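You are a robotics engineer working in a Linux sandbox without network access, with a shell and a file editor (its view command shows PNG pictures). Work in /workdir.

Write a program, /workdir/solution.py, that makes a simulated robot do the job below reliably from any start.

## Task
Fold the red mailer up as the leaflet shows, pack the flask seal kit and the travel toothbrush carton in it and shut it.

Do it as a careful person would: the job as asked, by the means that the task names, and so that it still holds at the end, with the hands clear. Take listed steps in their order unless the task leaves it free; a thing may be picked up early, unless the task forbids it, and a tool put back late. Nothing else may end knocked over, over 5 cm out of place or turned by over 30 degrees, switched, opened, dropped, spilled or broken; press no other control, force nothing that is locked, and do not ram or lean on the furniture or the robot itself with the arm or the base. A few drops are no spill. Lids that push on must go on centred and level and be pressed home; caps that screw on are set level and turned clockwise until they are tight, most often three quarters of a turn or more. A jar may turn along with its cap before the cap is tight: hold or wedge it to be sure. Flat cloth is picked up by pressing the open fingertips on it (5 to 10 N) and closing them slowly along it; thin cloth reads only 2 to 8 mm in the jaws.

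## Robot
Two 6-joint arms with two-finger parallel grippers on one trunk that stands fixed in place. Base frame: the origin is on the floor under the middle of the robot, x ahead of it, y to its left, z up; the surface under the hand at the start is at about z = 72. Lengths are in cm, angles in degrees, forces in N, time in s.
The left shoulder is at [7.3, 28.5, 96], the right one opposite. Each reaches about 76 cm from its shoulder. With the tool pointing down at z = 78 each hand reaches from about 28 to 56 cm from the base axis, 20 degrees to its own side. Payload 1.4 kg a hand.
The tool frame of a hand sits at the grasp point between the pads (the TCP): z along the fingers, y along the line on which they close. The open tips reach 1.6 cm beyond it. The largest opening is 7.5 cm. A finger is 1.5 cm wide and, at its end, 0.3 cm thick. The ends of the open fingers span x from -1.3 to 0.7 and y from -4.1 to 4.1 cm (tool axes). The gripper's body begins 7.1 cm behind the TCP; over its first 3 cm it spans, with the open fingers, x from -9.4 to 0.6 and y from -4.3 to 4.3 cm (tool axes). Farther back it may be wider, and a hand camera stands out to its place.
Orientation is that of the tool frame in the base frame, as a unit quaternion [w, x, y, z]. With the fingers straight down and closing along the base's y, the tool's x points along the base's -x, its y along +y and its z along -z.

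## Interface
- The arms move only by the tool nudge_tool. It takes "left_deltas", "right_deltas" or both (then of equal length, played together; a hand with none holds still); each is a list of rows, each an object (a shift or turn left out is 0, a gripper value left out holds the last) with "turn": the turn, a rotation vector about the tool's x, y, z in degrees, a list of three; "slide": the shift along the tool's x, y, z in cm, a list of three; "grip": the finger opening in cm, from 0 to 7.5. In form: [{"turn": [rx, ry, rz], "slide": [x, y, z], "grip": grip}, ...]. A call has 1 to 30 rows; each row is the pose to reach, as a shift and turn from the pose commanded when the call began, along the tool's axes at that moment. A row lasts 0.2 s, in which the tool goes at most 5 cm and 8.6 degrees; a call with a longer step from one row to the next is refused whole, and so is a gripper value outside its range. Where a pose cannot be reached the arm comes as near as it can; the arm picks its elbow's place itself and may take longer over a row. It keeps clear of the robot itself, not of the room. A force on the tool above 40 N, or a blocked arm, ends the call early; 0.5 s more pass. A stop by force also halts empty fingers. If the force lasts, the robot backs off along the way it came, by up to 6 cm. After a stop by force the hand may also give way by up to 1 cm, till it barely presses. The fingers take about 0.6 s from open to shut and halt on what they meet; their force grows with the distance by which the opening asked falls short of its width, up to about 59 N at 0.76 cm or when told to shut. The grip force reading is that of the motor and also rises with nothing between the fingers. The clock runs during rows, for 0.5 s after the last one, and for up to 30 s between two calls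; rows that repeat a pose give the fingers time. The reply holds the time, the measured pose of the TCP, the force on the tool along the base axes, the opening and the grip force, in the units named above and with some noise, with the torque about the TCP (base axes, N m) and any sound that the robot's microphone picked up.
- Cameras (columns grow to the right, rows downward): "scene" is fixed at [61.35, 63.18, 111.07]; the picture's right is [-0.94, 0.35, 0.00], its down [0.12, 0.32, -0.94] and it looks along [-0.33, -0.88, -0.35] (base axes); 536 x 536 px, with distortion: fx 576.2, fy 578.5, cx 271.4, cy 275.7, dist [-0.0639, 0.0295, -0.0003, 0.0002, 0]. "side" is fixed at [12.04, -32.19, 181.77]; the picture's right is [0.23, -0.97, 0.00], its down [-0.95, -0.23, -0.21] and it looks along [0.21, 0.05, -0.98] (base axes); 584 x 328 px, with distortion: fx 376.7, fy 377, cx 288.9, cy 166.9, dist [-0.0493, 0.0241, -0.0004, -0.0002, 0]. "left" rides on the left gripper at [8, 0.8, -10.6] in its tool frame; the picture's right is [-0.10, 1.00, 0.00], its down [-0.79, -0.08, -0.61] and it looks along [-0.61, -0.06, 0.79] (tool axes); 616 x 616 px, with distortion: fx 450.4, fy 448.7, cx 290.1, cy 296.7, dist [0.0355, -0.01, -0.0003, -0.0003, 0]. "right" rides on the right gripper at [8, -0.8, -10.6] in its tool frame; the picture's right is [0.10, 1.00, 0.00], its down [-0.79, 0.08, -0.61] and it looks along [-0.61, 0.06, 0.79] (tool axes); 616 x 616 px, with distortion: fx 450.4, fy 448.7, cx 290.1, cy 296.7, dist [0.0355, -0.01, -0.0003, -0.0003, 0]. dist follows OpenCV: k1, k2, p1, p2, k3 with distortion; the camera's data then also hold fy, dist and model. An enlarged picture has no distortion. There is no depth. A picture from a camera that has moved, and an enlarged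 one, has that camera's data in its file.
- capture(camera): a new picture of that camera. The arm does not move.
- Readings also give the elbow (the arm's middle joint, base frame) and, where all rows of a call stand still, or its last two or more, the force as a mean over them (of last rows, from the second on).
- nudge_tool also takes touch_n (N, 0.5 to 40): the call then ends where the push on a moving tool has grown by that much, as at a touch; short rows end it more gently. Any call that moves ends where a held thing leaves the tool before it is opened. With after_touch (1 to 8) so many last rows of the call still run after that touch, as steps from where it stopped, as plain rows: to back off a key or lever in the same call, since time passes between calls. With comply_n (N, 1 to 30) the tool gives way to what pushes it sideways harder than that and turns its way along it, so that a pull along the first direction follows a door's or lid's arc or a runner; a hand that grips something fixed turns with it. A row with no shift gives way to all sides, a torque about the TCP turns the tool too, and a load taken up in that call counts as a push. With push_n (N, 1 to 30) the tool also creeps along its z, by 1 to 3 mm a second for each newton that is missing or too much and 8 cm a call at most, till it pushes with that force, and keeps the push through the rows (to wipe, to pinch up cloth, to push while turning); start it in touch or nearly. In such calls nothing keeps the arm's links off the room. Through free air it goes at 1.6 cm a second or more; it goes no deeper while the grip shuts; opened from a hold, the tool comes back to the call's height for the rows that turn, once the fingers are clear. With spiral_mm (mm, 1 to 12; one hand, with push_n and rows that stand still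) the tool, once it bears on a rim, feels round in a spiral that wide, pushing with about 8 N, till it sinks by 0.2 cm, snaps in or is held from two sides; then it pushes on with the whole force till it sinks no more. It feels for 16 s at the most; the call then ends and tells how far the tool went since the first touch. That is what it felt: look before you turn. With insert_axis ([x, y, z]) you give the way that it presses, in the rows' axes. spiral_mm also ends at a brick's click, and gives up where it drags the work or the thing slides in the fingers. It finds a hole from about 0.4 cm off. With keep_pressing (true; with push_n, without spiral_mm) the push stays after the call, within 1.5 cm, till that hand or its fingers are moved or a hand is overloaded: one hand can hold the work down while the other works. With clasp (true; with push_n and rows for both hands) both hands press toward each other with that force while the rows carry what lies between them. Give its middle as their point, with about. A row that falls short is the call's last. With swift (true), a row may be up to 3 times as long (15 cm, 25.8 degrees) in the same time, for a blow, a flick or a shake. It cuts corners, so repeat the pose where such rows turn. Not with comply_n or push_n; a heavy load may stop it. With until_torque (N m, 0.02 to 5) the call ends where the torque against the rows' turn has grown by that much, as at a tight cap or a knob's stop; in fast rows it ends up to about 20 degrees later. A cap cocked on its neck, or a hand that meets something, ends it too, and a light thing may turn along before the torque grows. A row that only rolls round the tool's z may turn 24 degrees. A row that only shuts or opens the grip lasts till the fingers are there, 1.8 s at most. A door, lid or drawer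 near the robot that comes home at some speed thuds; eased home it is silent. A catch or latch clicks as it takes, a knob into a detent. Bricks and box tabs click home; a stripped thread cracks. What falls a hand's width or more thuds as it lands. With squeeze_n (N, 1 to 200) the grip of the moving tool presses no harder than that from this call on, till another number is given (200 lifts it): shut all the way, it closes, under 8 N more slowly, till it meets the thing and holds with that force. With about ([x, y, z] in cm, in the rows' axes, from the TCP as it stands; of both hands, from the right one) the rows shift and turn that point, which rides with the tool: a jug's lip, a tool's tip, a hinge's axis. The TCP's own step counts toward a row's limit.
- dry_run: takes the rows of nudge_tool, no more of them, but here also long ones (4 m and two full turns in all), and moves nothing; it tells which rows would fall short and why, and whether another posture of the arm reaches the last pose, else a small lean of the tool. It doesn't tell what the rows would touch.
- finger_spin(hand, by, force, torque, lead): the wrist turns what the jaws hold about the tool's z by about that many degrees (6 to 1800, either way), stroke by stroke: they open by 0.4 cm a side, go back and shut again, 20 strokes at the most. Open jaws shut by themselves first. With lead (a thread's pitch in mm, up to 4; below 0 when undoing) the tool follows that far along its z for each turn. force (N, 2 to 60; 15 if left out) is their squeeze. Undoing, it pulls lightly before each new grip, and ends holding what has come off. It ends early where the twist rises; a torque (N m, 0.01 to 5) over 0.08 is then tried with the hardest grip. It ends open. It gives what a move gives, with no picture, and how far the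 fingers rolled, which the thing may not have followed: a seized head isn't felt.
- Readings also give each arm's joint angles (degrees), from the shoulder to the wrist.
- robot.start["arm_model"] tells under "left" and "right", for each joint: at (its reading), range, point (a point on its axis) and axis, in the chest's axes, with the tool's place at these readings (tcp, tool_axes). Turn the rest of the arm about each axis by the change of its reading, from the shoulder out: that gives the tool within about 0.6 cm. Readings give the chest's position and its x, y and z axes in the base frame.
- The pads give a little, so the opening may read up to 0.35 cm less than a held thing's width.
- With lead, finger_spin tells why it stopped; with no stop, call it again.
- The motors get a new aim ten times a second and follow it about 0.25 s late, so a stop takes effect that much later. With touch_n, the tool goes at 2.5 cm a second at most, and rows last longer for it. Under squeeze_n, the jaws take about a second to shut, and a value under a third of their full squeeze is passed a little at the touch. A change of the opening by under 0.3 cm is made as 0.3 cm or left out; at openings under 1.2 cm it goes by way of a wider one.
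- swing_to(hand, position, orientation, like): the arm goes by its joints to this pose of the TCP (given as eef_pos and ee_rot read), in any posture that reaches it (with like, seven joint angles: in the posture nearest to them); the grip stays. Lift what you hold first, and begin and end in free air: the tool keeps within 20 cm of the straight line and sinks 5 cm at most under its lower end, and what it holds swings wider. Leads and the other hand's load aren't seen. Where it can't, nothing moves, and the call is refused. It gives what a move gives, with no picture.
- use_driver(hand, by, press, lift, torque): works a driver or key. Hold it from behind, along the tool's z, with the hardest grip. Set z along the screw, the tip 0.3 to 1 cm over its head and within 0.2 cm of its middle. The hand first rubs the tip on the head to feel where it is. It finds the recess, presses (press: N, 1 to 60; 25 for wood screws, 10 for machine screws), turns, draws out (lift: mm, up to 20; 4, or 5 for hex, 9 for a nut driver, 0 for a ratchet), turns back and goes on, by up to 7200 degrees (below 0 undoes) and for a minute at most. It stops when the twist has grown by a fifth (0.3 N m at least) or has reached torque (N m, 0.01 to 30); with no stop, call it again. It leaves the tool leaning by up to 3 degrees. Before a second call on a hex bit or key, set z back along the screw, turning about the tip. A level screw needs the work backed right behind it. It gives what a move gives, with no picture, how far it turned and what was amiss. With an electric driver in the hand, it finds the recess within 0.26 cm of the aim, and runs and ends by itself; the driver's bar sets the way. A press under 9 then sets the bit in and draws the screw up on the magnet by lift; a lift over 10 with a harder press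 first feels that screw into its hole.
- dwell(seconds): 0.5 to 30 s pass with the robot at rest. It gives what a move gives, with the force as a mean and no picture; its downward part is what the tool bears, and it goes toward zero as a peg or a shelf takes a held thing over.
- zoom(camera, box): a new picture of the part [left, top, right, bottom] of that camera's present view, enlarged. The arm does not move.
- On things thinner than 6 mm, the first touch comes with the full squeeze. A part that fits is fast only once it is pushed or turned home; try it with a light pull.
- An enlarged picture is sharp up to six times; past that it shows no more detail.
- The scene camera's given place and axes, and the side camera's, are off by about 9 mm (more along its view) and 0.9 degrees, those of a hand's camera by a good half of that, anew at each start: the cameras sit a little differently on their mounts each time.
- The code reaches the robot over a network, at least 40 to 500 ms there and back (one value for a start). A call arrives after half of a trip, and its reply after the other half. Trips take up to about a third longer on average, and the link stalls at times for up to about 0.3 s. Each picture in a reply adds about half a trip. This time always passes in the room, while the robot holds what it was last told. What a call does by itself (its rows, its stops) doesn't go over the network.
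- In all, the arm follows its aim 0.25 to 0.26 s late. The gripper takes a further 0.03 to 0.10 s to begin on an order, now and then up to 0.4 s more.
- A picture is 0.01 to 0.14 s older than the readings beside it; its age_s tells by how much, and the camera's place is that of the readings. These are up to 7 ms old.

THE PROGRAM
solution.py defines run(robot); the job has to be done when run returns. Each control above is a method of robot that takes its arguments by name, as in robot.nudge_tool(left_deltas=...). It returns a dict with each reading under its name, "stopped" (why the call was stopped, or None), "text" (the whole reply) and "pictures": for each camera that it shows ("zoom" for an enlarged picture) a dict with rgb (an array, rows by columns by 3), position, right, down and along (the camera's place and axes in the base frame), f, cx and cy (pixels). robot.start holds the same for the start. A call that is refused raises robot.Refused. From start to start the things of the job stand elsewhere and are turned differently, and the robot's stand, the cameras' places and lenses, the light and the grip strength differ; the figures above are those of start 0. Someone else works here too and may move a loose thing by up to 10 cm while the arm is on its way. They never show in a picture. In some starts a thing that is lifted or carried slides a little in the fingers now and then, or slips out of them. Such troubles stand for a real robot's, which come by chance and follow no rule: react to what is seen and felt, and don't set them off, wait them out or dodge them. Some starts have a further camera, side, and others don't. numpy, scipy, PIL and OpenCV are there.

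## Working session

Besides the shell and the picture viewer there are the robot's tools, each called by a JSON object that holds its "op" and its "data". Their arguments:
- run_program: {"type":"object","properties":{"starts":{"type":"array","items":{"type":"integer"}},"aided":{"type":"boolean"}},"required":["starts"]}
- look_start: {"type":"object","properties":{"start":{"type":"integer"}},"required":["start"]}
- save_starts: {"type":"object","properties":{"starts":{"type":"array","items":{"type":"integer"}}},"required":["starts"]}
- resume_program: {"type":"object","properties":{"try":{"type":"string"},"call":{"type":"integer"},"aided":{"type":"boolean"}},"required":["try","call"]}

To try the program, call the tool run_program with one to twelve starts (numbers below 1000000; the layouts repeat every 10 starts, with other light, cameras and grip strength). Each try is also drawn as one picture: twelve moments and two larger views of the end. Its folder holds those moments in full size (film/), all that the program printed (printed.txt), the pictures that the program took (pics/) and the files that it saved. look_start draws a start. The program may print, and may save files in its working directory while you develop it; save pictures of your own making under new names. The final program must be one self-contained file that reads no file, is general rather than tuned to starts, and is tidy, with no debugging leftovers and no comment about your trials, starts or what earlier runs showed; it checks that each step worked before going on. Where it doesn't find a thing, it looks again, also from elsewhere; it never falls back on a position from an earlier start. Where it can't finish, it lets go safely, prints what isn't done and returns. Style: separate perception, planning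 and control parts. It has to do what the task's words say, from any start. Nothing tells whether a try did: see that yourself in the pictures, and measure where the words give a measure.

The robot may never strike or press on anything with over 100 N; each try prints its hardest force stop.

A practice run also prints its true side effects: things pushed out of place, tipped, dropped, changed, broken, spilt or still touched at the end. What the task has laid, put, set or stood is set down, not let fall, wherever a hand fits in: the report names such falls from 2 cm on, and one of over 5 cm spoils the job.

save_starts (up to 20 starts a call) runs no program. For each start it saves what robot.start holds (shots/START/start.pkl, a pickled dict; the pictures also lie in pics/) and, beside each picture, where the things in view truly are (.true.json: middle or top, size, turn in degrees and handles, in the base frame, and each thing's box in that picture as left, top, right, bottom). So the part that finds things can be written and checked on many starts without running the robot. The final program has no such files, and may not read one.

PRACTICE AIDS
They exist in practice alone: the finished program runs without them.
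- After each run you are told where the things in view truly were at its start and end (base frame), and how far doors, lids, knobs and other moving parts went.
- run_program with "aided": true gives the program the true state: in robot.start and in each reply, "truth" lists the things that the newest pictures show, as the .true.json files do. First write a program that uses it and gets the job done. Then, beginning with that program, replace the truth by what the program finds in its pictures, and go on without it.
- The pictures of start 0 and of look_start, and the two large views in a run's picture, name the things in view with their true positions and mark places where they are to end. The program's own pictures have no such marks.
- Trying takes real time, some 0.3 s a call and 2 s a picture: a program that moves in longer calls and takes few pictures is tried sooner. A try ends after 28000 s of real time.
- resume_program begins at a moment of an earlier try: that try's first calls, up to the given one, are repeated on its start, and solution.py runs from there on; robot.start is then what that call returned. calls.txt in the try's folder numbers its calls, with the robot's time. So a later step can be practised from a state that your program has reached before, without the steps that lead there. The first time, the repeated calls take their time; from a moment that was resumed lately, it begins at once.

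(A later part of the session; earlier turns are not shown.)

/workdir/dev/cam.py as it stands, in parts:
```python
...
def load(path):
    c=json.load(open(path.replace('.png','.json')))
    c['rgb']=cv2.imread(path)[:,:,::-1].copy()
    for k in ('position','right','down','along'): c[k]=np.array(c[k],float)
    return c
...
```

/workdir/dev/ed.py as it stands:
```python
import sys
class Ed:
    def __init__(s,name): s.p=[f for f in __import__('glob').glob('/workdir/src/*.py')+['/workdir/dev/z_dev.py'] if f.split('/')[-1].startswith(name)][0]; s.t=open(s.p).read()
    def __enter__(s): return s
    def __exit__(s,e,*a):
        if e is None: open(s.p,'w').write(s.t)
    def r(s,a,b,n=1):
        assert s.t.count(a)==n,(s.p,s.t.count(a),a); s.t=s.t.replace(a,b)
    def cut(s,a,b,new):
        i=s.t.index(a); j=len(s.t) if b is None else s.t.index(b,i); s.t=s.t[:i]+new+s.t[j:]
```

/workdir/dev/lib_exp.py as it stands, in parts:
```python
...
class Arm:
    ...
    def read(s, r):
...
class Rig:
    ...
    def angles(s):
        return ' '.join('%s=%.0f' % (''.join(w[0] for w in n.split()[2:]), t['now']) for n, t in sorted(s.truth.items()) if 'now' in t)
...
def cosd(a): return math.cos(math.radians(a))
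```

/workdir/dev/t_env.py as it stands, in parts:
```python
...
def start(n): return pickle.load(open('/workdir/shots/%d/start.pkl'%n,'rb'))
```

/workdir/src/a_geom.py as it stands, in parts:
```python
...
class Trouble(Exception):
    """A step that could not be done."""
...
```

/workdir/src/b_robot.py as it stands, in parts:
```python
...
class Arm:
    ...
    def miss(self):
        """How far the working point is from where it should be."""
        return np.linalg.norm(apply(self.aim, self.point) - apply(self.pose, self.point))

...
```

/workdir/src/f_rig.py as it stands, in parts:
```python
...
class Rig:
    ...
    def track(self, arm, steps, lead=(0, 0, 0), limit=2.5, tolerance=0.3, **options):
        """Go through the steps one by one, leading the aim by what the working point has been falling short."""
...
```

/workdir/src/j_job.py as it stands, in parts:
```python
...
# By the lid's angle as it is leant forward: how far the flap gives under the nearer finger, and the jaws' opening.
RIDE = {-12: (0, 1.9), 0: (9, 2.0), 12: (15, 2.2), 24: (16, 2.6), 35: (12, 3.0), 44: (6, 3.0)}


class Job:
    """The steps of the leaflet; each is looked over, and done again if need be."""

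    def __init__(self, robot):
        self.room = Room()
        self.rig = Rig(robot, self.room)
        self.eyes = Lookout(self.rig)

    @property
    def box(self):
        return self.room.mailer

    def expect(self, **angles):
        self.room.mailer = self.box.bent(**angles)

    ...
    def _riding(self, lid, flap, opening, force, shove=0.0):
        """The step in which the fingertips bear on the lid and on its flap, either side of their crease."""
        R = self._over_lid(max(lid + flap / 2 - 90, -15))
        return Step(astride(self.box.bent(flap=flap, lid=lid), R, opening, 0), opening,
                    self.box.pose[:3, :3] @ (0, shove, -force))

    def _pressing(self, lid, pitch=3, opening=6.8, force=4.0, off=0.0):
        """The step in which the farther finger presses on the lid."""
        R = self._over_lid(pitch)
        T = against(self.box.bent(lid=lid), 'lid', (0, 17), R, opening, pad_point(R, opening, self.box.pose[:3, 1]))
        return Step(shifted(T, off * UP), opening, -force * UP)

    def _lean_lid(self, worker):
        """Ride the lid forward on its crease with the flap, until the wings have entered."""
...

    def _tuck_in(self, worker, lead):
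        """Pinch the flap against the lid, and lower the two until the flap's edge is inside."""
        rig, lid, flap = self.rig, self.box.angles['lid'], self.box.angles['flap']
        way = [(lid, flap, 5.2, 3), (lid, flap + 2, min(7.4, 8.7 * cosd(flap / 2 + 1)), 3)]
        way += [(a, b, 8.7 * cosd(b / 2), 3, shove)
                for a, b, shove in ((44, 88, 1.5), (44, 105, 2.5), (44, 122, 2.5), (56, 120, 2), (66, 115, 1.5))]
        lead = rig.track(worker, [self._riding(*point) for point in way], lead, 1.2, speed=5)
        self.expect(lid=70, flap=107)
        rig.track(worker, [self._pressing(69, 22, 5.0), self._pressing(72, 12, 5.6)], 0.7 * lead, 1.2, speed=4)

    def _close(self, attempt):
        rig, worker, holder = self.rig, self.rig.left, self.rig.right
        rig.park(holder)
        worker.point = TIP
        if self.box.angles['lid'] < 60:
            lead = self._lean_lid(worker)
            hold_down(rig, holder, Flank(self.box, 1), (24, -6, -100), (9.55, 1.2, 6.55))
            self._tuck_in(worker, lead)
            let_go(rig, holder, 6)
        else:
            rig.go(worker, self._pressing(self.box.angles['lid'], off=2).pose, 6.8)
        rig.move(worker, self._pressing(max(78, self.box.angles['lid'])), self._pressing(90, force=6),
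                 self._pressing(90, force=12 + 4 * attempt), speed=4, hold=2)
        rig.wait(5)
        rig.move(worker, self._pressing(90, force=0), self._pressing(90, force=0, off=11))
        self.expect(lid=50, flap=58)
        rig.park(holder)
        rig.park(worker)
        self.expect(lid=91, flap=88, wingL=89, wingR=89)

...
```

```bash
cd /workdir; python3 - <<'EOF'
exec(open('dev/ed.py').read())
with Ed('j_') as e:
    e.cut("    def _tuck_in(", "    def _close(", '''    def _tuck_in(self, worker, lead, way):
        """Pinch the flap against the lid, and lower the two until the flap's edge is inside."""
        rig, lid, flap = self.rig, self.box.angles['lid'], self.box.angles['flap']
        force = way[0][3]
        way = [(lid, flap, 5.2, force), (lid, flap + 2, min(7.4, 8.7 * cosd(flap / 2 + 1)), force)] + way
        lead = rig.track(worker, [self._riding(*point) for point in way], lead, 1.2, speed=5)
        self.expect(lid=70, flap=107)
        rig.track(worker, [self._pressing(69, 22, 5.0), self._pressing(72, 12, 5.6)], 0.7 * lead, 1.2, speed=4)

''')
    e.r("            lead = self._lean_lid(worker)\n","            way = TUCK if self.box.angles['lid'] < 35 else LIMP_TUCK\n            lead = self._lean_lid(worker)\n")
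    e.r("self._tuck_in(worker, lead)","self._tuck_in(worker, lead, way)")
    e.r("44: (6, 3.0)}\n","""44: (6, 3.0)}

# The pinch that tucks the flap in: lid, flap, the jaws' opening, and the push downward and backward.
# A lid that has been down before bears no weight, so the fingers have to hold it up by the flap.
TUCK = [(44, 88, 6.25, 3, 1.5), (44, 105, 5.3, 3, 2.5), (44, 122, 4.2, 3, 2.5), (56, 120, 4.35, 3, 2), (66, 115, 4.7, 3, 1.5)]
LIMP_TUCK = [(48, 75, 5.8, 0, 2), (44, 95, 4.4, 0, 3.5), (42, 122, 3.1, 0, 3.5), (55, 122, 3.1, 0, 2), (66, 118, 3.3, 1.5, 1.5)]
""")
EOF
dev/mk "$(cat dev/cl.txt); RESUME=CL+[('087_start26',653,7)]; LAST=9; VERBOSE=('_close',); SPY='scene'; ACTIONS=1; Job.bring_to=lambda s,x:None"
```

```text
(no output)
```

{"op": "resume_program", "data": {"try": "087_start26", "call": 653, "aided": true}}

```text
start 26: the program ran to its end; ended at 1719 s after 65 calls; force stops 0; side effects: none; picture: runs/091_start26/film.png
truly, at the start (base frame, cm): red mailer middle [44.7, -3.1, 72.1], turned 180.0 degrees; flask seal kit middle [55.3, 23.2, 72.9], turned 89.0 degrees; red mailer inside top [44.7, -3.5, 72.3], turned 180.0 degrees; travel toothbrush carton middle [39.6, -40.7, 72.9], turned 108.0 degrees; red mailer right lid wing middle [33.7, -19.5, 72.1], turned to 0.0 degrees (shut 90.0, open 0.0); red mailer right back ear middle [33.0, -11.2, 72.1], turned to 0.0 degrees (shut 90.0, open 0.0); red mailer lid middle [44.7, -19.5, 72.1], turned to -0.0 degrees (shut 90.0, open 0.0); red mailer back wall middle [44.7, -11.4, 72.1], turned to -0.0 degrees (shut 90.0, open 0.0); red mailer tuck flap middle [44.7, -27.3, 72.1], turned to -0.0 degrees (shut 90.0, open 0.0); red mailer right outer wall middle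 [31.7, -3.1, 72.1], turned to -0.0 degrees (shut 90.0, open 0.0); red mailer right wall top middle [28.2, -3.1, 72.1], turned to -0.0 degrees (shut 90.0, open 0.0); red mailer right inner wall middle [24.8, -3.1, 72.1], turned to -0.0 degrees (shut 90.0, open 0.0); red mailer left lid wing middle [55.7, -19.5, 72.1], turned to 0.0 degrees (shut 90.0, open 0.0); red mailer left back ear middle [56.5, -11.3, 72.1], turned to 0.0 degrees (shut 90.0, open 0.0); red mailer right front ear middle [33.0, 5.1, 72.1], turned to -0.0 degrees (shut 90.0, open 0.0); red mailer front wall middle [44.7, 5.2, 72.1], turned to 0.0 degrees (shut 90.0, open 0.0)
truly, at the end (base frame, cm): red mailer middle [44.2, 3.2, 72.1], turned -84.0 degrees; travel toothbrush carton middle [43.0, 3.0, 75.0], turned -81.0 degrees; red mailer right wall top middle [45.2, -6.3, 78.5], turned to 84.8 degrees (shut 90.0, open 0.0); red mailer right lid wing middle [44.7, -5.6, 79.4], turned to 88.3 degrees (shut 90.0, open 0.0); red mailer left wall top middle [43.2, 12.6, 78.5], turned to 85.2 degrees (shut 90.0, open 0.0); red mailer left lid wing middle [42.9, 11.9, 79.4], turned to 88.3 degrees (shut 90.0, open 0.0); red mailer right outer wall middle [45.2, -6.6, 75.3], turned to 89.6 degrees (shut 90.0, open 0.0); red mailer left outer wall middle [43.2, 13.0, 75.3], turned to 89.6 degrees (shut 90.0, open 0.0); red mailer right inner wall middle [45.1, -5.9, 75.4], turned to 94.5 degrees (shut 90.0, open 0.0); red mailer left inner wall middle [43.2, 12.3, 75.4], turned to 94.1 degrees (shut 90.0, open 0.0); red mailer left front ear middle [40.4, 12.3, 75.1], turned to 89.5 degrees (shut 90.0, open 0.0); red mailer tuck flap middle [38.4, 2.6, 83.3], turned to 53.8 degrees (shut 90.0, open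 0.0); red mailer lid middle [45.1, 3.3, 81.3], turned to 53.7 degrees (shut 90.0, open 0.0); red mailer back wall middle [49.2, 3.7, 75.3], turned to 91.2 degrees (shut 90.0, open 0.0); red mailer front wall middle [39.1, 2.6, 75.3], turned to 90.9 degrees (shut 90.0, open 0.0); boxed flask liner middle [81.2, 25.0, 80.0], turned -87.0 degrees
truly, parts that move: red mailer right lid wing turns from 90 (shut) to 0 (open) degrees: 0 at the start, 0 to 89.1 on the way, 88.3 at the end; red mailer right back ear turns from 90 (shut) to 0 (open) degrees: 0 at the start, 0 to 0 on the way, 0 at the end; red mailer lid turns from 90 (shut) to 0 (open) degrees: -0 at the start, -0 to 86.3 on the way, 53.7 at the end; red mailer back wall turns from 90 (shut) to 0 (open) degrees: -0 at the start, -0 to 91.2 on the way, 91.2 at the end; red mailer tuck flap turns from 90 (shut) to 0 (open) degrees: -0 at the start, -0 to 84.9 on the way, 53.8 at the end; red mailer right outer wall turns from 90 (shut) to 0 (open) degrees: -0 at the start, -0 to 90.4 on the way, 89.6 at the end; red mailer right wall top turns from 90 (shut) to 0 (open) degrees: -0 at the start, -0 to 84.8 on the way, 84.8 at the end; red mailer right inner wall turns from 90 (shut) to 0 (open) degrees: -0 at the start, -0 to 94.6 on the way, 94.5 at the end
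```

```bash
cd /workdir; cat > dev/sp <<'EOF'
#!/bin/bash
# compact spy log: dev/sp RUN [lines]
cat /workdir/runs/$1_start*/verbose.txt | sed 's/  g(.*//' | awk '/^ +true/{sub(/^ +true/," |"); printf "%s", $0; next} {sub(/^ +/,""); printf "\n%s", $0}' | tr -d '[],' | cut -c1-170 | tail -${2:-60}; echo
EOF
chmod +x dev/sp; dev/sp 091
```

```text
resumed 087_start26 653 1637.1
== _close  0 call 653 t 0
658 l at -0.0 -3.0 12.2 aim -0.0 -2.9 12.4 F 1 0 0 o 2.97
659 l at -0.0 -2.8 12.4 aim 0.0 -2.7 12.5 F -1 -1 0 o 2.97
661 r at 9.4 1.1 7.0 aim 9.6 1.2 7.2 F 1 -5 0 o 0.0
662 r at 9.6 1.3 7.4 aim 9.6 1.3 7.4 F 0 0 1 o 0.0
663 r at 9.5 1.1 7.1 aim 9.6 1.2 7.3 F 0 1 0 o 0.0
664 r at 9.6 0.8 6.2 aim 9.6 1.2 6.7 F 0 0 23 o 0.0 | (0.0 -0.0 0)  back=91 flap=58 front=91 iL=94 iR=95 lid=53 oL=90 oR=90 tL=85 tR=85 wL=88 wR=89  p(0.0 -1.1 3.0 2)
666 l at -0.1 -2.9 11.1 aim -0.0 -2.9 11.2 F 0 -2 -3 o 5.16 | (0.0 -0.0 0)  flap=62 lid=56  p(0.0 -1.1 3.0 2)
668 l at -0.0 -2.9 10.3 aim 0.1 -2.9 10.5 F 1 1 3 o 7.37 | (0.0 -0.0 0)    p(0.0 -1.1 3.0 2)
670 l at 0.0 -2.0 11.2 aim 0.1 -2.4 11.2 F 1 2 0 o 5.78 | (0.0 -0.0 0)  flap=71  p(0.0 -1.1 3.0 2)
672 l at 0.2 -2.0 11.3 aim 0.1 -2.7 11.0 F 1 2 1 o 5.78 | (0.0 -0.0 0)    p(0.0 -1.1 3.0 2)
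674 l at 0.2 -2.2 11.1 aim -0.1 -3.0 10.8 F 3 2 2 o 5.78 | (0.0 -0.0 0)  lid=57  p(0.0 -1.1 3.0 2)
676 l at -0.1 -2.0 11.6 aim -0.2 -2.5 11.0 F 2 -1 1 o 4.4 | (0.0 -0.0 -1)  flap=73  p(-0.0 -1.1 3.0 3)
678 l at -0.1 -1.9 11.4 aim -0.2 -2.4 10.8 F -2 -4 3 o 4.4 | (0.0 -0.0 -1)  back=89 flap=75 lid=59  p(-0.0 -1.1 3.0 3)
680 l at -0.2 -2.0 11.1 aim -0.1 -1.5 10.8 F -1 -3 2 o 3.13 | (0.1 0.6 -4)  flap=78 lid=64  p(0.0 -1.2 3.0 3)
682 l at -0.2 -1.8 11.1 aim 0.0 -0.8 10.9 F -3 -7 4 o 3.13 | (0.1 0.6 -4)  back=87 flap=84  p(0.0 -1.2 3.0 3)
684 l at -0.4 -1.1 11.0 aim 0.2 -0.4 11.1 F -3 -5 3 o 3.13 | (0.0 1.2 -7)    p(-0.0 -1.2 3.0 2)
686 l at -0.5 -2.0 9.4 aim 0.5 -1.3 9.8 F 1 -3 -2 o 3.13 | (0.0 1.2 -8)  lid=76  p(0.0 -1.1 3.0 3)
688 l at -0.4 -2.0 9.6 aim 0.8 -1.3 10.1 F -2 -3 0 o 3.13 | (0.0 1.2 -8)    p(0.0 -1.1 3.0 3)
690 l at -0.4 -2.0 9.7 aim 1.0 -1.4 10.2 F -2 -4 1 o 3.13 | (0.0 1.2 -8)  lid=74  p(0.0 -1.1 3.0 3)
692 l at 0.2 -2.9 8.0 aim 1.0 -2.1 8.8 F -1 -2 3 o 3.43 | (0.0 1.2 -8)  back=89 flap=81 lid=78  p(0.0 -1.1 3.0 3)
694 l at 0.2 -2.9 8.0 aim 0.8 -2.0 9.0 F 1 -3 0 o 3.43 | (0.0 1.2 -8)    p(0.0 -1.1 3.0 3)
696 l at 0.0 -2.8 8.2 aim 0.6 -1.9 9.2 F 2 -2 0 o 3.43 | (0.0 1.2 -8)    p(0.0 -1.1 3.0 3)
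698 l at -0.2 -2.8 7.2 aim 0.3 -1.9 8.2 F -1 -1 3 o 5.02 | (0.0 1.2 -8)  flap=66 lid=80  p(0.0 -1.1 3.0 3)
700 l at -0.2 -2.8 7.2 aim 0.4 -1.6 8.5 F -2 -4 4 o 5.02 | (0.0 1.2 -8)    p(0.0 -1.1 3.0 3)
702 l at -0.2 -2.8 7.2 aim 0.4 -1.6 8.5 F -1 -3 1 o 5.02 | (0.0 1.2 -8)    p(0.0 -1.1 3.0 3)
704 l at -0.2 -2.9 7.6 aim 0.4 -2.1 8.6 F 0 -1 1 o 5.64 | (0.0 1.2 -8)    p(0.0 -1.1 3.0 3)
706 r at 12.0 0.7 14.1 aim 12.0 0.6 14.2 F -1 4 -2 o 0.0 | (0.0 1.2 -8)    p(0.0 -1.1 3.0 3)
708 l at -0.1 -3.6 6.6 aim 0.0 -3.9 6.6 F -1 -1 14 o 6.83 | (0.0 1.3 -8)  back=91 flap=51 lid=86  p(0.0 -1.1 3.0 3)
711 l at -0.1 -3.8 17.6 aim 0.0 -3.9 17.6 F 0 0 -2 o 6.83 | (0.0 0.9 -7)  flap=54 lid=54  p(0.1 -1.2 3.0 3)
#718  box 43.5 3.3 -84 err(0.0 -0.0 0)  lid=53/54 flap=54/54  p(0.1 -1.2 3.0 3)
== _close  1 call 718 t 1718.5
DONE call 718 t 1718.5
```

```bash
cd /workdir; python3 - <<'EOF'
exec(open('dev/ed.py').read())
with Ed('j_') as e:
    e.cut("LIMP_TUCK = ", "\n\n\nclass Job", "LIMP_TUCK = [(52, 76, 6.9, 0, 1.5), (47, 90, 6.15, 0, 2.5), (42, 106, 5.2, 0, 3), (40, 122, 4.2, 0, 3), (55, 120, 4.3, 0, 2), (66, 115, 4.6, 1.5, 1.5)]")
EOF
dev/mk "$(cat dev/cl.txt); RESUME=CL+[('087_start26',653,7)]; LAST=9; VERBOSE=('_close',); SPY='scene'; ACTIONS=1; Job.bring_to=lambda s,x:None"
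```

```text
(no output)
```

{"op": "resume_program", "data": {"try": "087_start26", "call": 653, "aided": true}}

```text
start 26: the program ran to its end; ended at 1718 s after 64 calls; force stops 0; side effects: none; picture: runs/092_start26/film.png
truly, at the start (base frame, cm): red mailer middle [44.7, -3.1, 72.1], turned 180.0 degrees; flask seal kit middle [55.3, 23.2, 72.9], turned 89.0 degrees; red mailer inside top [44.7, -3.5, 72.3], turned 180.0 degrees; travel toothbrush carton middle [39.6, -40.7, 72.9], turned 108.0 degrees; red mailer right lid wing middle [33.7, -19.5, 72.1], turned to 0.0 degrees (shut 90.0, open 0.0); red mailer right back ear middle [33.0, -11.2, 72.1], turned to 0.0 degrees (shut 90.0, open 0.0); red mailer lid middle [44.7, -19.5, 72.1], turned to -0.0 degrees (shut 90.0, open 0.0); red mailer back wall middle [44.7, -11.4, 72.1], turned to -0.0 degrees (shut 90.0, open 0.0); red mailer tuck flap middle [44.7, -27.3, 72.1], turned to -0.0 degrees (shut 90.0, open 0.0); red mailer right outer wall middle [31.7, -3.1, 72.1], turned to -0.0 degrees (shut 90.0, open 0.0); red mailer right wall top middle [28.2, -3.1, 72.1], turned to -0.0 degrees (shut 90.0, open 0.0); red mailer right inner wall middle [24.8, -3.1, 72.1], turned to -0.0 degrees (shut 90.0, open 0.0); red mailer left lid wing middle [55.7, -19.5, 72.1], turned to 0.0 degrees (shut 90.0, open 0.0); red mailer left back ear middle [56.5, -11.3, 72.1], turned to 0.0 degrees (shut 90.0, open 0.0); red mailer right front ear middle [33.0, 5.1, 72.1], turned to -0.0 degrees (shut 90.0, open 0.0); red mailer front wall middle [44.7, 5.2, 72.1], turned to 0.0 degrees (shut 90.0, open 0.0)
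truly, at the end (base frame, cm): red mailer middle [44.6, 3.3, 72.1], turned -88.0 degrees; travel toothbrush carton middle [43.2, 3.2, 75.0], turned -84.0 degrees; red mailer left wall top middle [44.2, 12.8, 78.5], turned to 85.2 degrees (shut 90.0, open 0.0); red mailer right wall top middle [45.0, -6.2, 78.5], turned to 84.7 degrees (shut 90.0, open 0.0); red mailer right lid wing middle [44.5, -5.5, 79.4], turned to 88.3 degrees (shut 90.0, open 0.0); red mailer left lid wing middle [43.8, 12.0, 79.4], turned to 88.3 degrees (shut 90.0, open 0.0); red mailer left outer wall middle [44.2, 13.1, 75.3], turned to 89.6 degrees (shut 90.0, open 0.0); red mailer right outer wall middle [45.0, -6.6, 75.3], turned to 89.6 degrees (shut 90.0, open 0.0); red mailer left inner wall middle [44.2, 12.4, 75.4], turned to 94.1 degrees (shut 90.0, open 0.0); red mailer right inner wall middle [44.9, -5.9, 75.4], turned to 94.6 degrees (shut 90.0, open 0.0); red mailer left front ear middle [41.3, 12.7, 75.1], turned to 89.5 degrees (shut 90.0, open 0.0); red mailer lid middle [45.5, 3.3, 81.3], turned to 53.8 degrees (shut 90.0, open 0.0); red mailer tuck flap middle [38.8, 3.0, 83.3], turned to 53.3 degrees (shut 90.0, open 0.0); red mailer back wall middle [49.6, 3.5, 75.3], turned to 91.2 degrees (shut 90.0, open 0.0); red mailer front wall middle [39.5, 3.1, 75.3], turned to 90.9 degrees (shut 90.0, open 0.0); boxed flask liner middle [81.2, 25.0, 80.0], turned -87.0 degrees
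truly, parts that move: red mailer right lid wing turns from 90 (shut) to 0 (open) degrees: 0 at the start, 0 to 89.1 on the way, 88.3 at the end; red mailer right back ear turns from 90 (shut) to 0 (open) degrees: 0 at the start, 0 to 0 on the way, 0 at the end; red mailer lid turns from 90 (shut) to 0 (open) degrees: -0 at the start, -0 to 86.3 on the way, 53.8 at the end; red mailer back wall turns from 90 (shut) to 0 (open) degrees: -0 at the start, -0 to 91.2 on the way, 91.2 at the end; red mailer tuck flap turns from 90 (shut) to 0 (open) degrees: -0 at the start, -0 to 88.2 on the way, 53.3 at the end; red mailer right outer wall turns from 90 (shut) to 0 (open) degrees: -0 at the start, -0 to 90.4 on the way, 89.6 at the end; red mailer right wall top turns from 90 (shut) to 0 (open) degrees: -0 at the start, -0 to 84.8 on the way, 84.7 at the end; red mailer right inner wall turns from 90 (shut) to 0 (open) degrees: -0 at the start, -0 to 94.6 on the way, 94.6 at the end
```

```bash
cd /workdir; dev/sp 092 | sed 's/  p(.*//' | tail -n +9
```

```text
665 l at 0.0 -2.9 11.2 aim -0.0 -2.9 11.2 F 0 0 1 o 5.16 | (0.0 -0.0 0)  flap=60 lid=55
667 l at -0.1 -3.0 10.5 aim -0.0 -2.9 10.5 F 1 0 0 o 7.37 | (0.0 -0.0 0)  
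669 l at 0.1 -2.4 10.2 aim 0.0 -2.6 10.0 F 1 2 1 o 6.86 | (0.0 -0.0 0)  flap=68 lid=61
671 l at 0.1 -2.4 10.1 aim -0.0 -2.8 9.8 F 1 2 0 o 6.89 | (0.0 -0.0 0)  
673 l at 0.1 -2.5 10.1 aim -0.1 -3.0 9.7 F 3 4 1 o 6.86 | (0.0 -0.0 0)  
675 l at -0.0 -2.1 10.4 aim -0.2 -2.5 9.9 F 1 0 1 o 6.18 | (0.0 -0.0 0)  flap=73
677 l at -0.1 -1.9 10.5 aim -0.2 -1.7 10.1 F 0 -5 0 o 5.21 | (0.0 -0.0 -1)  back=88 flap=80 lid=63
679 l at -0.1 -1.7 10.4 aim -0.1 -1.2 10.2 F -1 -5 2 o 5.21 | (0.0 -0.0 -1)  flap=85
681 l at -0.1 -1.7 10.4 aim -0.0 -0.9 10.3 F -1 -6 2 o 5.21 | (0.1 0.1 -1)  
683 l at -0.6 -0.5 10.4 aim 0.1 -0.1 10.4 F 1 -1 2 o 4.24 | (0.1 1.6 -10)  flap=88 lid=65
685 l at -0.6 -0.5 10.3 aim 0.5 -0.2 10.5 F -9 -9 1 o 4.24 | (0.1 1.6 -10)  
687 l at -0.5 -0.5 10.4 aim 0.9 -0.3 10.7 F -5 -4 2 o 4.24 | (0.1 1.6 -10)  
689 l at 0.3 -1.6 8.9 aim 1.1 -1.4 9.2 F 1 -1 0 o 4.24 | (0.1 1.6 -10)  flap=84 lid=75
691 l at 0.4 -2.4 7.2 aim 0.9 -1.9 7.9 F 0 -2 3 o 4.64 | (0.1 1.7 -10)  flap=81 lid=78
693 l at -0.0 -2.3 7.3 aim 0.7 -1.7 8.2 F 2 -1 0 o 4.64 | (0.1 1.7 -10)  
695 l at -0.0 -2.2 7.5 aim 0.7 -1.6 8.5 F -1 -1 0 o 4.64 | (0.1 1.7 -10)  
697 l at -0.0 -2.6 7.5 aim 0.5 -2.0 8.3 F 4 2 1 o 5.05 | (0.1 1.7 -10)  back=91 flap=67
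699 l at -0.1 -2.6 7.4 aim 0.5 -1.8 8.4 F -1 0 2 o 5.05 | (0.1 1.7 -10)  flap=66
701 l at -0.1 -2.6 7.4 aim 0.5 -1.7 8.5 F 1 0 0 o 5.05 | (0.1 1.7 -10)  
703 l at -0.1 -2.7 7.7 aim 0.5 -2.2 8.7 F -5 -5 1 o 5.64 | (0.1 1.7 -10)  
705 r at 12.1 0.6 14.2 aim 12.1 0.6 14.2 F 1 -1 -2 o 0.0 | (0.1 1.7 -10)  
707 l at -0.1 -3.6 6.7 aim 0.0 -3.9 6.6 F 0 -1 14 o 6.83 | (0.1 1.8 -11)  flap=50 lid=86
710 l at -0.2 -3.8 17.6 aim 0.0 -3.9 17.6 F 0 -1 -1 o 6.83 | (0.0 1.3 -11)  flap=53 lid=54
#717  box 43.9 3.4 -87 err(0.0 -0.1 1)  lid=53/54 flap=53/53
== _close  1 call 717 t 1717.7
DONE call 717 t 1717.7
```

```bash
cd /workdir; python3 - <<'EOF'
exec(open('dev/ed.py').read())
with Ed('j_') as e:
    e.cut("\n# The pinch that tucks", "\n\nclass Job", """
# The pinch that tucks the flap in: the angles of the lid and the flap, and the push toward the back.
TUCK = ((44, 88, 1.5), (44, 105, 2.5), (44, 122, 2.5), (56, 120, 2.0), (66, 115, 1.5))
""")
    e.cut("    def _tuck_in(", "        lead = rig.track(worker, [self._riding(*point) for point in way], lead", '''    def _tuck_in(self, worker, lead):
        """Pinch the flap against the lid, and lower the two until the flap's edge is inside."""
        rig, lid, flap = self.rig, self.box.angles['lid'], self.box.angles['flap']
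        way = [(lid, flap, 5.2, 3), (lid, flap + 2, min(7.4, 8.7 * cosd(flap / 2 + 1)), 3)]
        way += [(a, b, 8.7 * cosd(b / 2), 3, shove) for a, b, shove in TUCK]
''')
    e.r("            way = TUCK if self.box.angles['lid'] < 35 else LIMP_TUCK\n","")
    e.r("            self._tuck_in(worker, lead, way)","""            if holder.miss() > 1.5:
                raise Trouble('the fingers have slipped off the side wall')
            self._tuck_in(worker, lead)""")
    e.r("R, opening, 0), opening,\n","R, opening, 1.2), opening,\n")
    e.r("'lid', (0, 17), R","'lid', (1.2, 17), R")
    e.r("(24, -6, -100), (9.55, 1.2, 6.55)","(25, -6, -100), (9.55, 1.2, 6.5)")
EOF
for s in 21 24 22; do echo "== $s"; grep -n -A14 '== _turn .*-62' runs/085_start$s/verbose.txt | cut -c1-150 | sed '/_close/q'; grep -B2 '== _turn .*-62' runs/085_start$s/log.txt | head -2| cut -c1-200; done
```

```text
== 21
285:== _turn [(40.5, -1, -62)] 0 call 493 t 1359.5
286-      496 l at [-3.5, -5.3, 4.7] aim [-3.5, -5.3, 4.7] F [-1, 0, 1] o 3.17
287-      497 l at [-3.7, -5.4, 4.4] aim [-3.5, -5.3, 4.7] F [-1, -1, 0] o 0.29
288-      499 l at [0.2, -7.5, 4.8] aim [0.5, -7.1, 5.1] F [-1, 0, -2] o 0.29
289-      500 l at [0.2, -7.4, 4.4] aim [0.5, -7.1, 4.7] F [0, 1, 0] o 0.29
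290-      501 l at [0.3, -7.2, 4.6] aim [0.7, -6.7, 5.0] F [-2, -2, -1] o 0.29
291-      502 l at [-3.7, -5.3, 4.6] aim [-3.2, -5.1, 5.0] F [-2, -1, -1] o 0.29
292-      503 l at [-3.5, -5.2, 4.7] aim [-3.2, -5.1, 5.0] F [-1, -1, 0] o 2.6
293-      504 l at [-4.5, -5.2, 9.8] aim [-4.5, -5.2, 9.8] F [0, 0, -2] o 2.6
294-#508  box 40.5 -1.1 -62 err(-0.1 0.1 0)    g(-0.2 0.1 1.2 -90) p(2.5 -0.5 3.0 -2 tilt8)
295-== _close [] 0 call 508 t 1398.5
== _bend_flap [] 0 call 468 t 1285.9
#493  box 41.3 -0.2 -93 err(-0.1 0.0 -0)  lid=-8/-8 flap=62/62  g(-0.0 0.1 1.2 89) p(-0.2 -0.4 3.0 1)
== 24
311:== _turn [(40.5, -1, -62)] 0 call 530 t 1628.1
312-      534 l at [-3.6, -5.5, 4.6] aim [-3.5, -5.2, 4.7] F [-1, 0, 1] o 3.2
313-      535 l at [-3.6, -5.2, 4.7] aim [-3.4, -5.0, 4.7] F [-3, -5, 2] o 3.2
314-      536 l at [-3.6, -5.2, 4.5] aim [-3.4, -5.0, 4.7] F [0, -1, 0] o 0.3
315-      538 l at [0.6, -6.9, 4.8] aim [0.7, -6.5, 5.1] F [0, 0, -1] o 0.3
316-      539 l at [0.5, -7.0, 4.5] aim [0.7, -6.5, 4.7] F [-1, -1, 0] o 0.3
317-      540 l at [0.7, -6.5, 4.6] aim [0.9, -6.1, 4.9] F [-1, -2, -1] o 0.3
318-      541 l at [-3.5, -5.0, 4.6] aim [-3.1, -4.8, 4.9] F [-2, -1, 0] o 0.3
319-      542 l at [-3.4, -4.9, 4.6] aim [-3.1, -4.8, 4.9] F [1, 0, 0] o 2.6
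320-      543 l at [-4.4, -4.9, 9.7] aim [-4.4, -4.9, 9.7] F [-1, 0, -1] o 2.6
321-#547  box 40.8 -0.9 -62 err(0.0 0.2 1)    g(-0.1 0.0 1.2 -90) p(2.6 -0.5 3.0 -2 tilt10)
322-== _close [] 0 call 547 t 1675.7
== _bend_flap [] 0 call 504 t 1547.3
#530  box 41.0 -0.0 -94 err(0.1 -0.0 0)  lid=-12/-11 flap=65/64  g(0.1 0.0 1.2 89) p(-0.5 -0.5 3.0 0)
== 22
386:== _turn [(40.5, -1, -62)] 0 call 622 t 1822.8
387-      626 l at [-3.4, -5.5, 4.8] aim [-3.5, -5.3, 4.7] F [-1, -1, 1] o 3.24
388-      627 l at [-3.4, -5.2, 4.7] aim [-3.6, -5.1, 4.6] F [0, 0, 0] o 3.24
389-      628 l at [-3.4, -5.0, 4.7] aim [-3.6, -5.1, 4.6] F [0, 0, 0] o 0.3
390-      630 l at [0.2, -7.7, 4.9] aim [0.4, -7.4, 5.0] F [-4, -4, 0] o 0.3
391-      631 l at [0.4, -7.6, 4.7] aim [0.4, -7.4, 4.6] F [-2, -1, 2] o 0.3
392-      632 l at [-3.6, -5.3, 4.7] aim [-3.6, -5.1, 4.6] F [-2, 0, 1] o 0.3
393-      633 l at [-3.5, -5.3, 4.7] aim [-3.6, -5.1, 4.6] F [1, 1, 1] o 2.58
394-      634 l at [-4.8, -5.2, 9.5] aim [-4.9, -5.2, 9.5] F [-2, -1, -2] o 2.58
395-#638  box 40.5 -0.8 -62 err(-0.0 -0.0 1)    g(-0.0 -0.1 1.2 -89) p(0.2 -0.8 3.0 1)
396-== _close [] 0 call 638 t 1868.5
== _bend_flap [] 0 call 598 t 1746.7
#622  box 41.8 0.1 -90 err(-0.0 -0.1 1)  lid=-11/-9 flap=64/63  g(-0.1 -0.1 1.2 -90) p(0.2 -0.8 3.0 1)
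```

```bash
cd /workdir; python3 dev/mock3.py 3 2>&1 | tail -5; dev/mk "RESUME=[('085_start21',493,7),('085_start24',530,7)]; LAST=9; VERBOSE=('_close','_turn'); SPY='scene left'; ACTIONS=2"; python3 -c "
import pickle
for s in range(20,30): print(s,list(pickle.load(open('runs/085_start%d/start.pkl'%s,'rb'))['pictures']))"
```

```text
3 45s; 
margin 
table _carry:-0.7 _lift_side:0.4
zone _fold_ear/go:-0.3 _fold_ear:-0.3 _turn/go:0.4
arms 
20 ['scene', 'right', 'left', 'side']
21 ['scene', 'right', 'left', 'side']
22 ['scene', 'right', 'left', 'side']
23 ['scene', 'right', 'left', 'side']
24 ['scene', 'right', 'left', 'side']
25 ['scene', 'right', 'left', 'side']
26 ['scene', 'right', 'left', 'side']
27 ['scene', 'right', 'left', 'side']
28 ['scene', 'right', 'left', 'side']
29 ['scene', 'right', 'left', 'side']
```

{"op": "resume_program", "data": {"try": "085_start21", "call": 493, "aided": true}}

```text
start 21: the program ran to its end; ended at 1519 s after 157 calls; force stops 0; side effects: none; picture: runs/093_start21/film.png
truly, at the start (base frame, cm): red mailer middle [44.7, -8.7, 72.1], turned -168.0 degrees; flask seal kit middle [47.6, 17.2, 72.9], turned -114.0 degrees; red mailer inside top [44.8, -9.1, 72.3], turned -168.0 degrees; travel toothbrush carton middle [41.7, -53.1, 72.9], turned -21.0 degrees; red mailer right front ear middle [31.5, -3.3, 72.1], turned to -0.0 degrees (shut 90.0, open 0.0); red mailer right back ear middle [34.9, -19.2, 72.1], turned to 0.0 degrees (shut 90.0, open 0.0); red mailer right lid wing middle [37.4, -27.1, 72.1], turned to 0.0 degrees (shut 90.0, open 0.0); red mailer right outer wall middle [32.0, -11.5, 72.1], turned to -0.0 degrees (shut 90.0, open 0.0); red mailer right wall top middle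 [28.6, -12.2, 72.1], turned to -0.0 degrees (shut 90.0, open 0.0); red mailer front wall middle [42.9, -0.7, 72.1], turned to 0.0 degrees (shut 90.0, open 0.0); red mailer right inner wall middle [25.3, -12.9, 72.1], turned to -0.0 degrees (shut 90.0, open 0.0); red mailer back wall middle [46.4, -16.9, 72.1], turned to -0.0 degrees (shut 90.0, open 0.0); red mailer lid middle [48.2, -24.8, 72.1], turned to -0.0 degrees (shut 90.0, open 0.0); red mailer tuck flap middle [49.8, -32.4, 72.1], turned to -0.0 degrees (shut 90.0, open 0.0); red mailer left front ear middle [54.4, 1.7, 72.1], turned to -0.0 degrees (shut 90.0, open 0.0); red mailer left lid wing middle [58.9, -22.5, 72.1], turned to 0.0 degrees (shut 90.0, open 0.0)
truly, at the end (base frame, cm): red mailer middle [40.6, -1.4, 72.1], turned -62.0 degrees; flask seal kit middle [40.8, -1.4, 73.2], turned -154.0 degrees; red mailer inside top [41.0, -1.2, 72.3], turned -62.0 degrees; travel toothbrush carton middle [40.0, -1.5, 75.0], turned 117.0 degrees; red mailer right front ear middle [42.4, -11.2, 75.2], turned to 89.4 degrees (shut 90.0, open 0.0); red mailer left wall top middle [36.2, 7.0, 78.5], turned to 85.2 degrees (shut 90.0, open 0.0); red mailer right wall top middle [45.0, -9.8, 78.5], turned to 86.0 degrees (shut 90.0, open 0.0); red mailer left back ear middle [38.7, 8.3, 75.1], turned to 89.5 degrees (shut 90.0, open 0.0); red mailer left outer wall middle [36.0, 7.3, 75.3], turned to 89.6 degrees (shut 90.0, open 0.0); red mailer right outer wall middle [45.2, -10.1, 75.3], turned to 89.6 degrees (shut 90.0, open 0.0); red mailer left inner wall middle [36.4, 6.7, 75.4], turned to 94.1 degrees (shut 90.0, open 0.0); red mailer right inner wall middle [44.8, -9.5, 75.4], turned to 93.4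 degrees (shut 90.0, open 0.0); red mailer left lid wing middle [36.7, 6.4, 75.9], turned to 89.1 degrees (shut 90.0, open 0.0); red mailer right lid wing middle [44.8, -9.1, 75.9], turned to 89.1 degrees (shut 90.0, open 0.0); red mailer left front ear middle [33.6, 5.7, 75.2], turned to 89.4 degrees (shut 90.0, open 0.0); red mailer front wall middle [36.0, -3.8, 75.3], turned to 89.2 degrees (shut 90.0, open 0.0)
truly, parts that move: red mailer right front ear turns from 90 (shut) to 0 (open) degrees: -0 at the start, -20.3 to 141.8 on the way, 89.4 at the end; red mailer right back ear turns from 90 (shut) to 0 (open) degrees: 0 at the start, -27.2 to 147.4 on the way, 89.4 at the end; red mailer right lid wing turns from 90 (shut) to 0 (open) degrees: 0 at the start, 0 to 145.4 on the way, 89.1 at the end; red mailer right outer wall turns from 90 (shut) to 0 (open) degrees: -0 at the start, -0 to 90.4 on the way, 89.6 at the end; red mailer right wall top turns from 90 (shut) to 0 (open) degrees: -0 at the start, -0 to 98.2 on the way, 86 at the end; red mailer front wall turns from 90 (shut) to 0 (open) degrees: 0 at the start, 0 to 145.4 on the way, 89.2 at the end; red mailer right inner wall turns from 90 (shut) to 0 (open) degrees: -0 at the start, -0 to 110.1 on the way, 93.4 at the end; red mailer back wall turns from 90 (shut) to 0 (open) degrees: -0 at the start, -0 to 146.2 on the way, 91.2 at the end
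```

```bash
cd /workdir; cat runs/093_start21/verbose.txt | cut -c1-170 | head -22;  dev/sp 093 26 | sed 's/  p(.*//'
```

```text
resumed 085_start21 493 1359.5
== _turn [(40.5, -1, -62)] 0 call 493 t 0
      498 l at [-3.5, -5.4, 4.7] aim [-3.5, -5.3, 4.7] F [0, 0, 1] o 3.17
      499 l at [-3.6, -5.4, 4.5] aim [-3.5, -5.3, 4.7] F [0, 0, 0] o 0.29
          true (0.1 -0.1 0)  back=89 beL=89 front=89 feL=89 feR=89 iL=94 iR=93 lid=-8 oL=90 tL=85 tR=86 wL=89  g(-0.0 0.1 1.2 89) p(-0.2 -0.4 3.0 0)
      503 l at [0.2, -7.5, 4.8] aim [0.5, -7.1, 5.1] F [0, 2, -2] o 0.29
          true (0.7 -1.1 31) tilt1   g(0.0 0.1 1.4 89 tilt1) p(-0.2 -0.4 3.2 0 tilt1)
      506 l at [0.3, -7.4, 4.5] aim [0.5, -7.1, 4.7] F [1, 1, 1] o 0.29
      507 l at [0.3, -7.1, 4.6] aim [0.7, -6.7, 4.9] F [-1, -1, -1] o 0.29
      508 l at [-3.7, -5.3, 4.6] aim [-3.2, -5.1, 4.9] F [-2, -1, -1] o 0.29
          true (0.1 -0.2 0)    g(0.1 0.2 1.3 89) p(-0.2 -0.4 3.1 0)
      511 l at [-3.4, -5.2, 4.8] aim [-3.2, -5.1, 4.9] F [-2, -1, 0] o 2.6
          true (0.1 -0.2 -1)    g(0.1 0.2 1.2 -90) p(-0.2 -0.4 3.0 1)
      514 l at [-4.5, -5.1, 9.8] aim [-4.5, -5.2, 9.8] F [2, 1, -3] o 2.6
          true (0.1 -0.2 -1)  flap=62 wR=86  g(0.1 0.2 1.2 -90) p(-0.2 -0.4 3.0 1)
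#520  box 40.5 -1.1 -62 err(-0.0 0.1 0)    g(0.1 0.2 1.2 -90) p(-0.2 -0.4 3.0 1)
== _close [] 0 call 520 t 1395.3
      524 l at [1.2, 6.0, 18.1] aim [1.2, 6.1, 18.2] F [-1, -1, -1] o 1.9
      525 l at [1.3, 4.6, 17.3] aim [1.2, 4.6, 17.1] F [-8, -4, 0] o 1.9
          true (0.0 -0.1 -0)  beR=89 flap=80 lid=-5 oR=90  g(0.1 0.2 1.2 -90) p(-0.2 -0.4 3.0 1)
      528 l at [1.3, 3.0, 17.3] aim [1.2, 2.5, 16.1] F [6, 7, 8] o 2.18
          true (0.0 -0.1 -0)  back=91 flap=74 lid=2  g(0.1 0.2 1.2 -90) p(-0.2 -0.4 3.0 1)
570 l at 0.9 -1.9 11.5 aim 0.8 -1.7 11.6 F -1 0 2 o 7.46 | (-0.0 -0.4 1)  lid=39
573 l at 0.9 -2.0 11.6 aim 1.0 -1.9 11.7 F -2 0 2 o 7.46 | (-0.0 -0.4 1)  
576 l at 1.0 -2.0 11.5 aim 1.2 -1.9 11.9 F -4 -1 2 o 7.46 | (-0.0 -0.4 1)  
579 l at 0.9 -1.7 10.8 aim 1.3 -1.6 11.2 F 3 1 2 o 6.27 | (-0.0 -0.4 1)  flap=95 lid=46
582 l at 0.9 -1.7 10.7 aim 1.5 -1.5 11.3 F -5 -2 2 o 6.27 | (-0.0 -0.4 1)  
585 l at 0.9 -1.7 10.7 aim 1.8 -1.5 11.4 F -4 -1 2 o 6.27 | (-0.0 -0.4 1)  
588 l at 1.0 -1.5 10.6 aim 2.0 -1.0 11.2 F 8 -1 2 o 5.28 | (-0.0 -0.4 1)  flap=108
591 l at 1.0 -1.4 10.4 aim 2.1 -0.8 11.1 F -3 -3 3 o 5.28 | (-0.0 -0.4 1)  flap=110
594 l at 1.2 -0.7 10.2 aim 2.1 -0.2 10.9 F 2 -3 3 o 4.21 | (-0.0 -0.4 1)  flap=129 lid=44
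597 l at 1.4 -0.6 9.4 aim 2.1 -0.9 9.7 F 0 -1 4 o 4.21 | (-0.0 -0.4 1)  flap=135
600 l at 1.5 -0.8 9.4 aim 1.9 -1.5 9.4 F 1 0 4 o 4.21 | (-0.0 -0.4 1)  lid=45
603 l at 1.5 -1.0 9.3 aim 1.7 -1.9 9.1 F 2 1 3 o 4.21 | (-0.0 -0.4 1)  
606 l at 1.6 -1.3 8.6 aim 1.5 -2.6 7.7 F -1 1 5 o 4.5 | (-0.0 -0.4 1)  flap=134 lid=48
609 l at 1.6 -1.4 8.4 aim 1.2 -2.9 7.2 F 3 2 6 o 4.52 | (-0.0 -0.4 1)  
612 l at 1.6 -1.3 8.5 aim 1.0 -2.8 7.1 F 2 1 4 o 4.52 | (-0.0 -0.4 1)  
615 l at 1.6 -1.5 8.8 aim 1.0 -2.7 7.3 F -7 1 5 o 4.89 | (-0.0 -0.4 1)  flap=130 lid=47
618 l at 1.6 -1.8 8.3 aim 0.8 -2.8 7.0 F 2 1 5 o 4.86 | (-0.0 -0.4 1)  flap=127 lid=55
621 l at 1.6 -1.9 8.1 aim 0.7 -2.7 7.0 F 1 0 5 o 4.86 | (-0.0 -0.4 1)  lid=59
624 l at 1.5 -2.4 8.1 aim 0.6 -3.2 7.1 F 0 0 5 o 5.62 | (-0.0 -0.4 1)  flap=111 lid=64
627 l at 1.5 -2.5 8.1 aim 0.6 -3.3 7.2 F 3 1 4 o 5.62 | (-0.0 -0.4 1)  
630 l at 1.5 -2.4 8.1 aim 0.5 -3.2 7.2 F 2 0 2 o 5.62 | (-0.0 -0.4 1)  
633 r at 12.1 0.8 13.8 aim 12.2 0.7 14.0 F -3 -5 -2 o 0.0 | (-0.0 -0.4 1)  
636 l at 1.1 -3.3 6.3 aim 1.2 -3.6 6.8 F 0 0 12 o 6.81 | (-0.0 -0.4 1)  flap=88 lid=91
640 l at 1.3 -3.5 17.7 aim 1.2 -3.6 17.8 F 0 1 -3 o 6.81 | (-0.0 -0.4 1)  
#648  box 40.2 -1.3 -62 err(0.0 0.1 -1)  lid=90/91 flap=88/88
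DONE call 650 t 1518.7
```

```bash
cd /workdir; python3 - <<'EOF'
exec(open('dev/ed.py').read())
with Ed('j_') as e:
    e.cut("# The pinch that tucks", "\n\nclass Job", """# The pinch that tucks the flap in: the angles of the lid and the flap, and the push downward and toward the back.
TUCK = ((44, 88, 3, 1.5), (44, 105, 3, 2.5), (44, 120, 3, 2.5), (56, 118, 4.5, 1.5), (66, 115, 4.5, 1))
""")
    e.r("[(a, b, 8.7 * cosd(b / 2), 3, shove) for a, b, shove in TUCK]","[(a, b, 8.7 * cosd(b / 2), *push) for a, b, *push in TUCK]")
EOF
for s in 20 21 22 23 24 25 26 27 28 29; do echo "== $s"; grep -E '== _roll_side|sprung|click|_roll_side box|slipped|closed round' runs/085_start$s/log.txt | sed 's/  g(.*//; s/j_job.*//; s/ t [0-9.]*$//; s/box [-0-9. ]*err([^)]*)//; s/ logged.*//' | cut -c1-110 | tr '\n' ';'; echo; done
```

```text
== 20
== _roll_side [-1] 0 call 301;#320 _roll_side   oL=20/21 ;>> 342 _roll_over heard: click;#349 _roll_side   iL=103/98 ;== _roll_side [1] 0 call 362;#380 _roll_side    ;>> 398 _roll_over heard: click;#405 _roll_side   tR=75/81 iR=103/98 ;
== 21
== _roll_side [-1] 0 call 261;#280 _roll_side   oL=20/21 ;>> 302 _roll_over heard: click;#309 _roll_side   tL=75/82 iL=103/97 ;== _roll_side [1] 0 call 322;#340 _roll_side    ;>> 352 _roll_over heard: click;#359 _roll_side   tR=75/81 iR=103/98 ;
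== 22
== _roll_side [-1] 0 call 304;#323 _roll_side   oL=20/21 ;#358 _roll_side   iL=55/67 ;TROUBLE the side wall has sprung open;== _roll_side [-1] 1 call 368;>> 388 _roll_over heard: click;#394 _roll_side   tL=75/84 iL=103/96 ;== _roll_side [1] 0 call 406;#424 _roll_side  tilt1   ;#455 _roll_side   feR=89/85 ;TROUBLE the side wall has sprung open;== _roll_side [1] 1 call 465;>> 482 _roll_over heard: click;#488 _roll_side  tilt1  iR=103/98 ;
== 23
== _roll_side [-1] 0 call 299;#317 _roll_side   oL=19/20 ;>> 337 _roll_over heard: click;#343 _roll_side   tL=75/79 iL=103/100 ;== _roll_side [1] 0 call 355;#372 _roll_side    ;>> 384 _roll_over heard: click;#391 _roll_side   iR=103/98 ;
== 24
== _roll_side [-1] 0 call 306;#325 _roll_side   oL=21/22 ;>> 345 _roll_over heard: click;#351 _roll_side   tL=75/82 iL=103/98 ;== _roll_side [1] 0 call 363;#381 _roll_side    ;>> 391 _roll_over heard: click;#397 _roll_side   iR=103/98 ;
== 25
== _roll_side [-1] 0 call 289;#307 _roll_side   oL=20/21 ;>> 327 _roll_over heard: click;#333 _roll_side   tL=75/82 iL=103/97 ;== _roll_side [1] 0 call 345;#363 _roll_side    ;#394 _roll_side    ;TROUBLE the side wall has sprung open;== _roll_side [1] 1 call 404;>> 433 _roll_over heard: click;#439 _roll_side  tilt1   ;
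== 26
== _roll_side [-1] 0 call 282;#301 _roll_side   oL=20/20 ;>> 321 _roll_over heard: click;#327 _roll_side   tL=75/80 iL=103/100 ;== _roll_side [1] 0 call 340;#357 _roll_side    ;#388 _roll_side   feR=89/85 ;TROUBLE the side wall has sprung open;== _roll_side [1] 1 call 398;>> 421 _roll_over heard: click;#427 _roll_side  tilt2   ;
== 27
== _roll_side [-1] 0 call 315;#333 _roll_side   oL=20/21 ;>> 355 _roll_over heard: click;#362 _roll_side   tL=75/83 iL=103/97 ;== _roll_side [1] 0 call 375;#393 _roll_side    ;== _roll_side [1] 1 call 402;#419 _roll_side    ;>> 437 _roll_over heard: click;#444 _roll_side  tilt1  iR=103/88 ;
== 28
== _roll_side [-1] 0 call 290;#309 _roll_side   oL=20/21 ;>> 329 _roll_over heard: click;#335 _roll_side   tL=75/80 iL=103/99 ;== _roll_side [1] 0 call 347;#365 _roll_side    ;#393 _roll_side    ;TROUBLE the side wall has sprung open;== _roll_side [1] 1 call 402;>> 430 _roll_over heard: click;#436 _roll_side  tilt1  iR=103/98 ;
== 29
== _roll_side [-1] 0 call 329;#348 _roll_side   oL=20/21 ;#380 _roll_side   iL=55/66 ;TROUBLE the side wall has sprung open;== _roll_side [-1] 1 call 389;>> 408 _roll_over heard: click;#414 _roll_side   tL=75/82 iL=103/97 ;== _roll_side [1] 0 call 443;#461 _roll_side    ;>> 471 _roll_over heard: click;#477 _roll_side   iR=103/99 ;
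```

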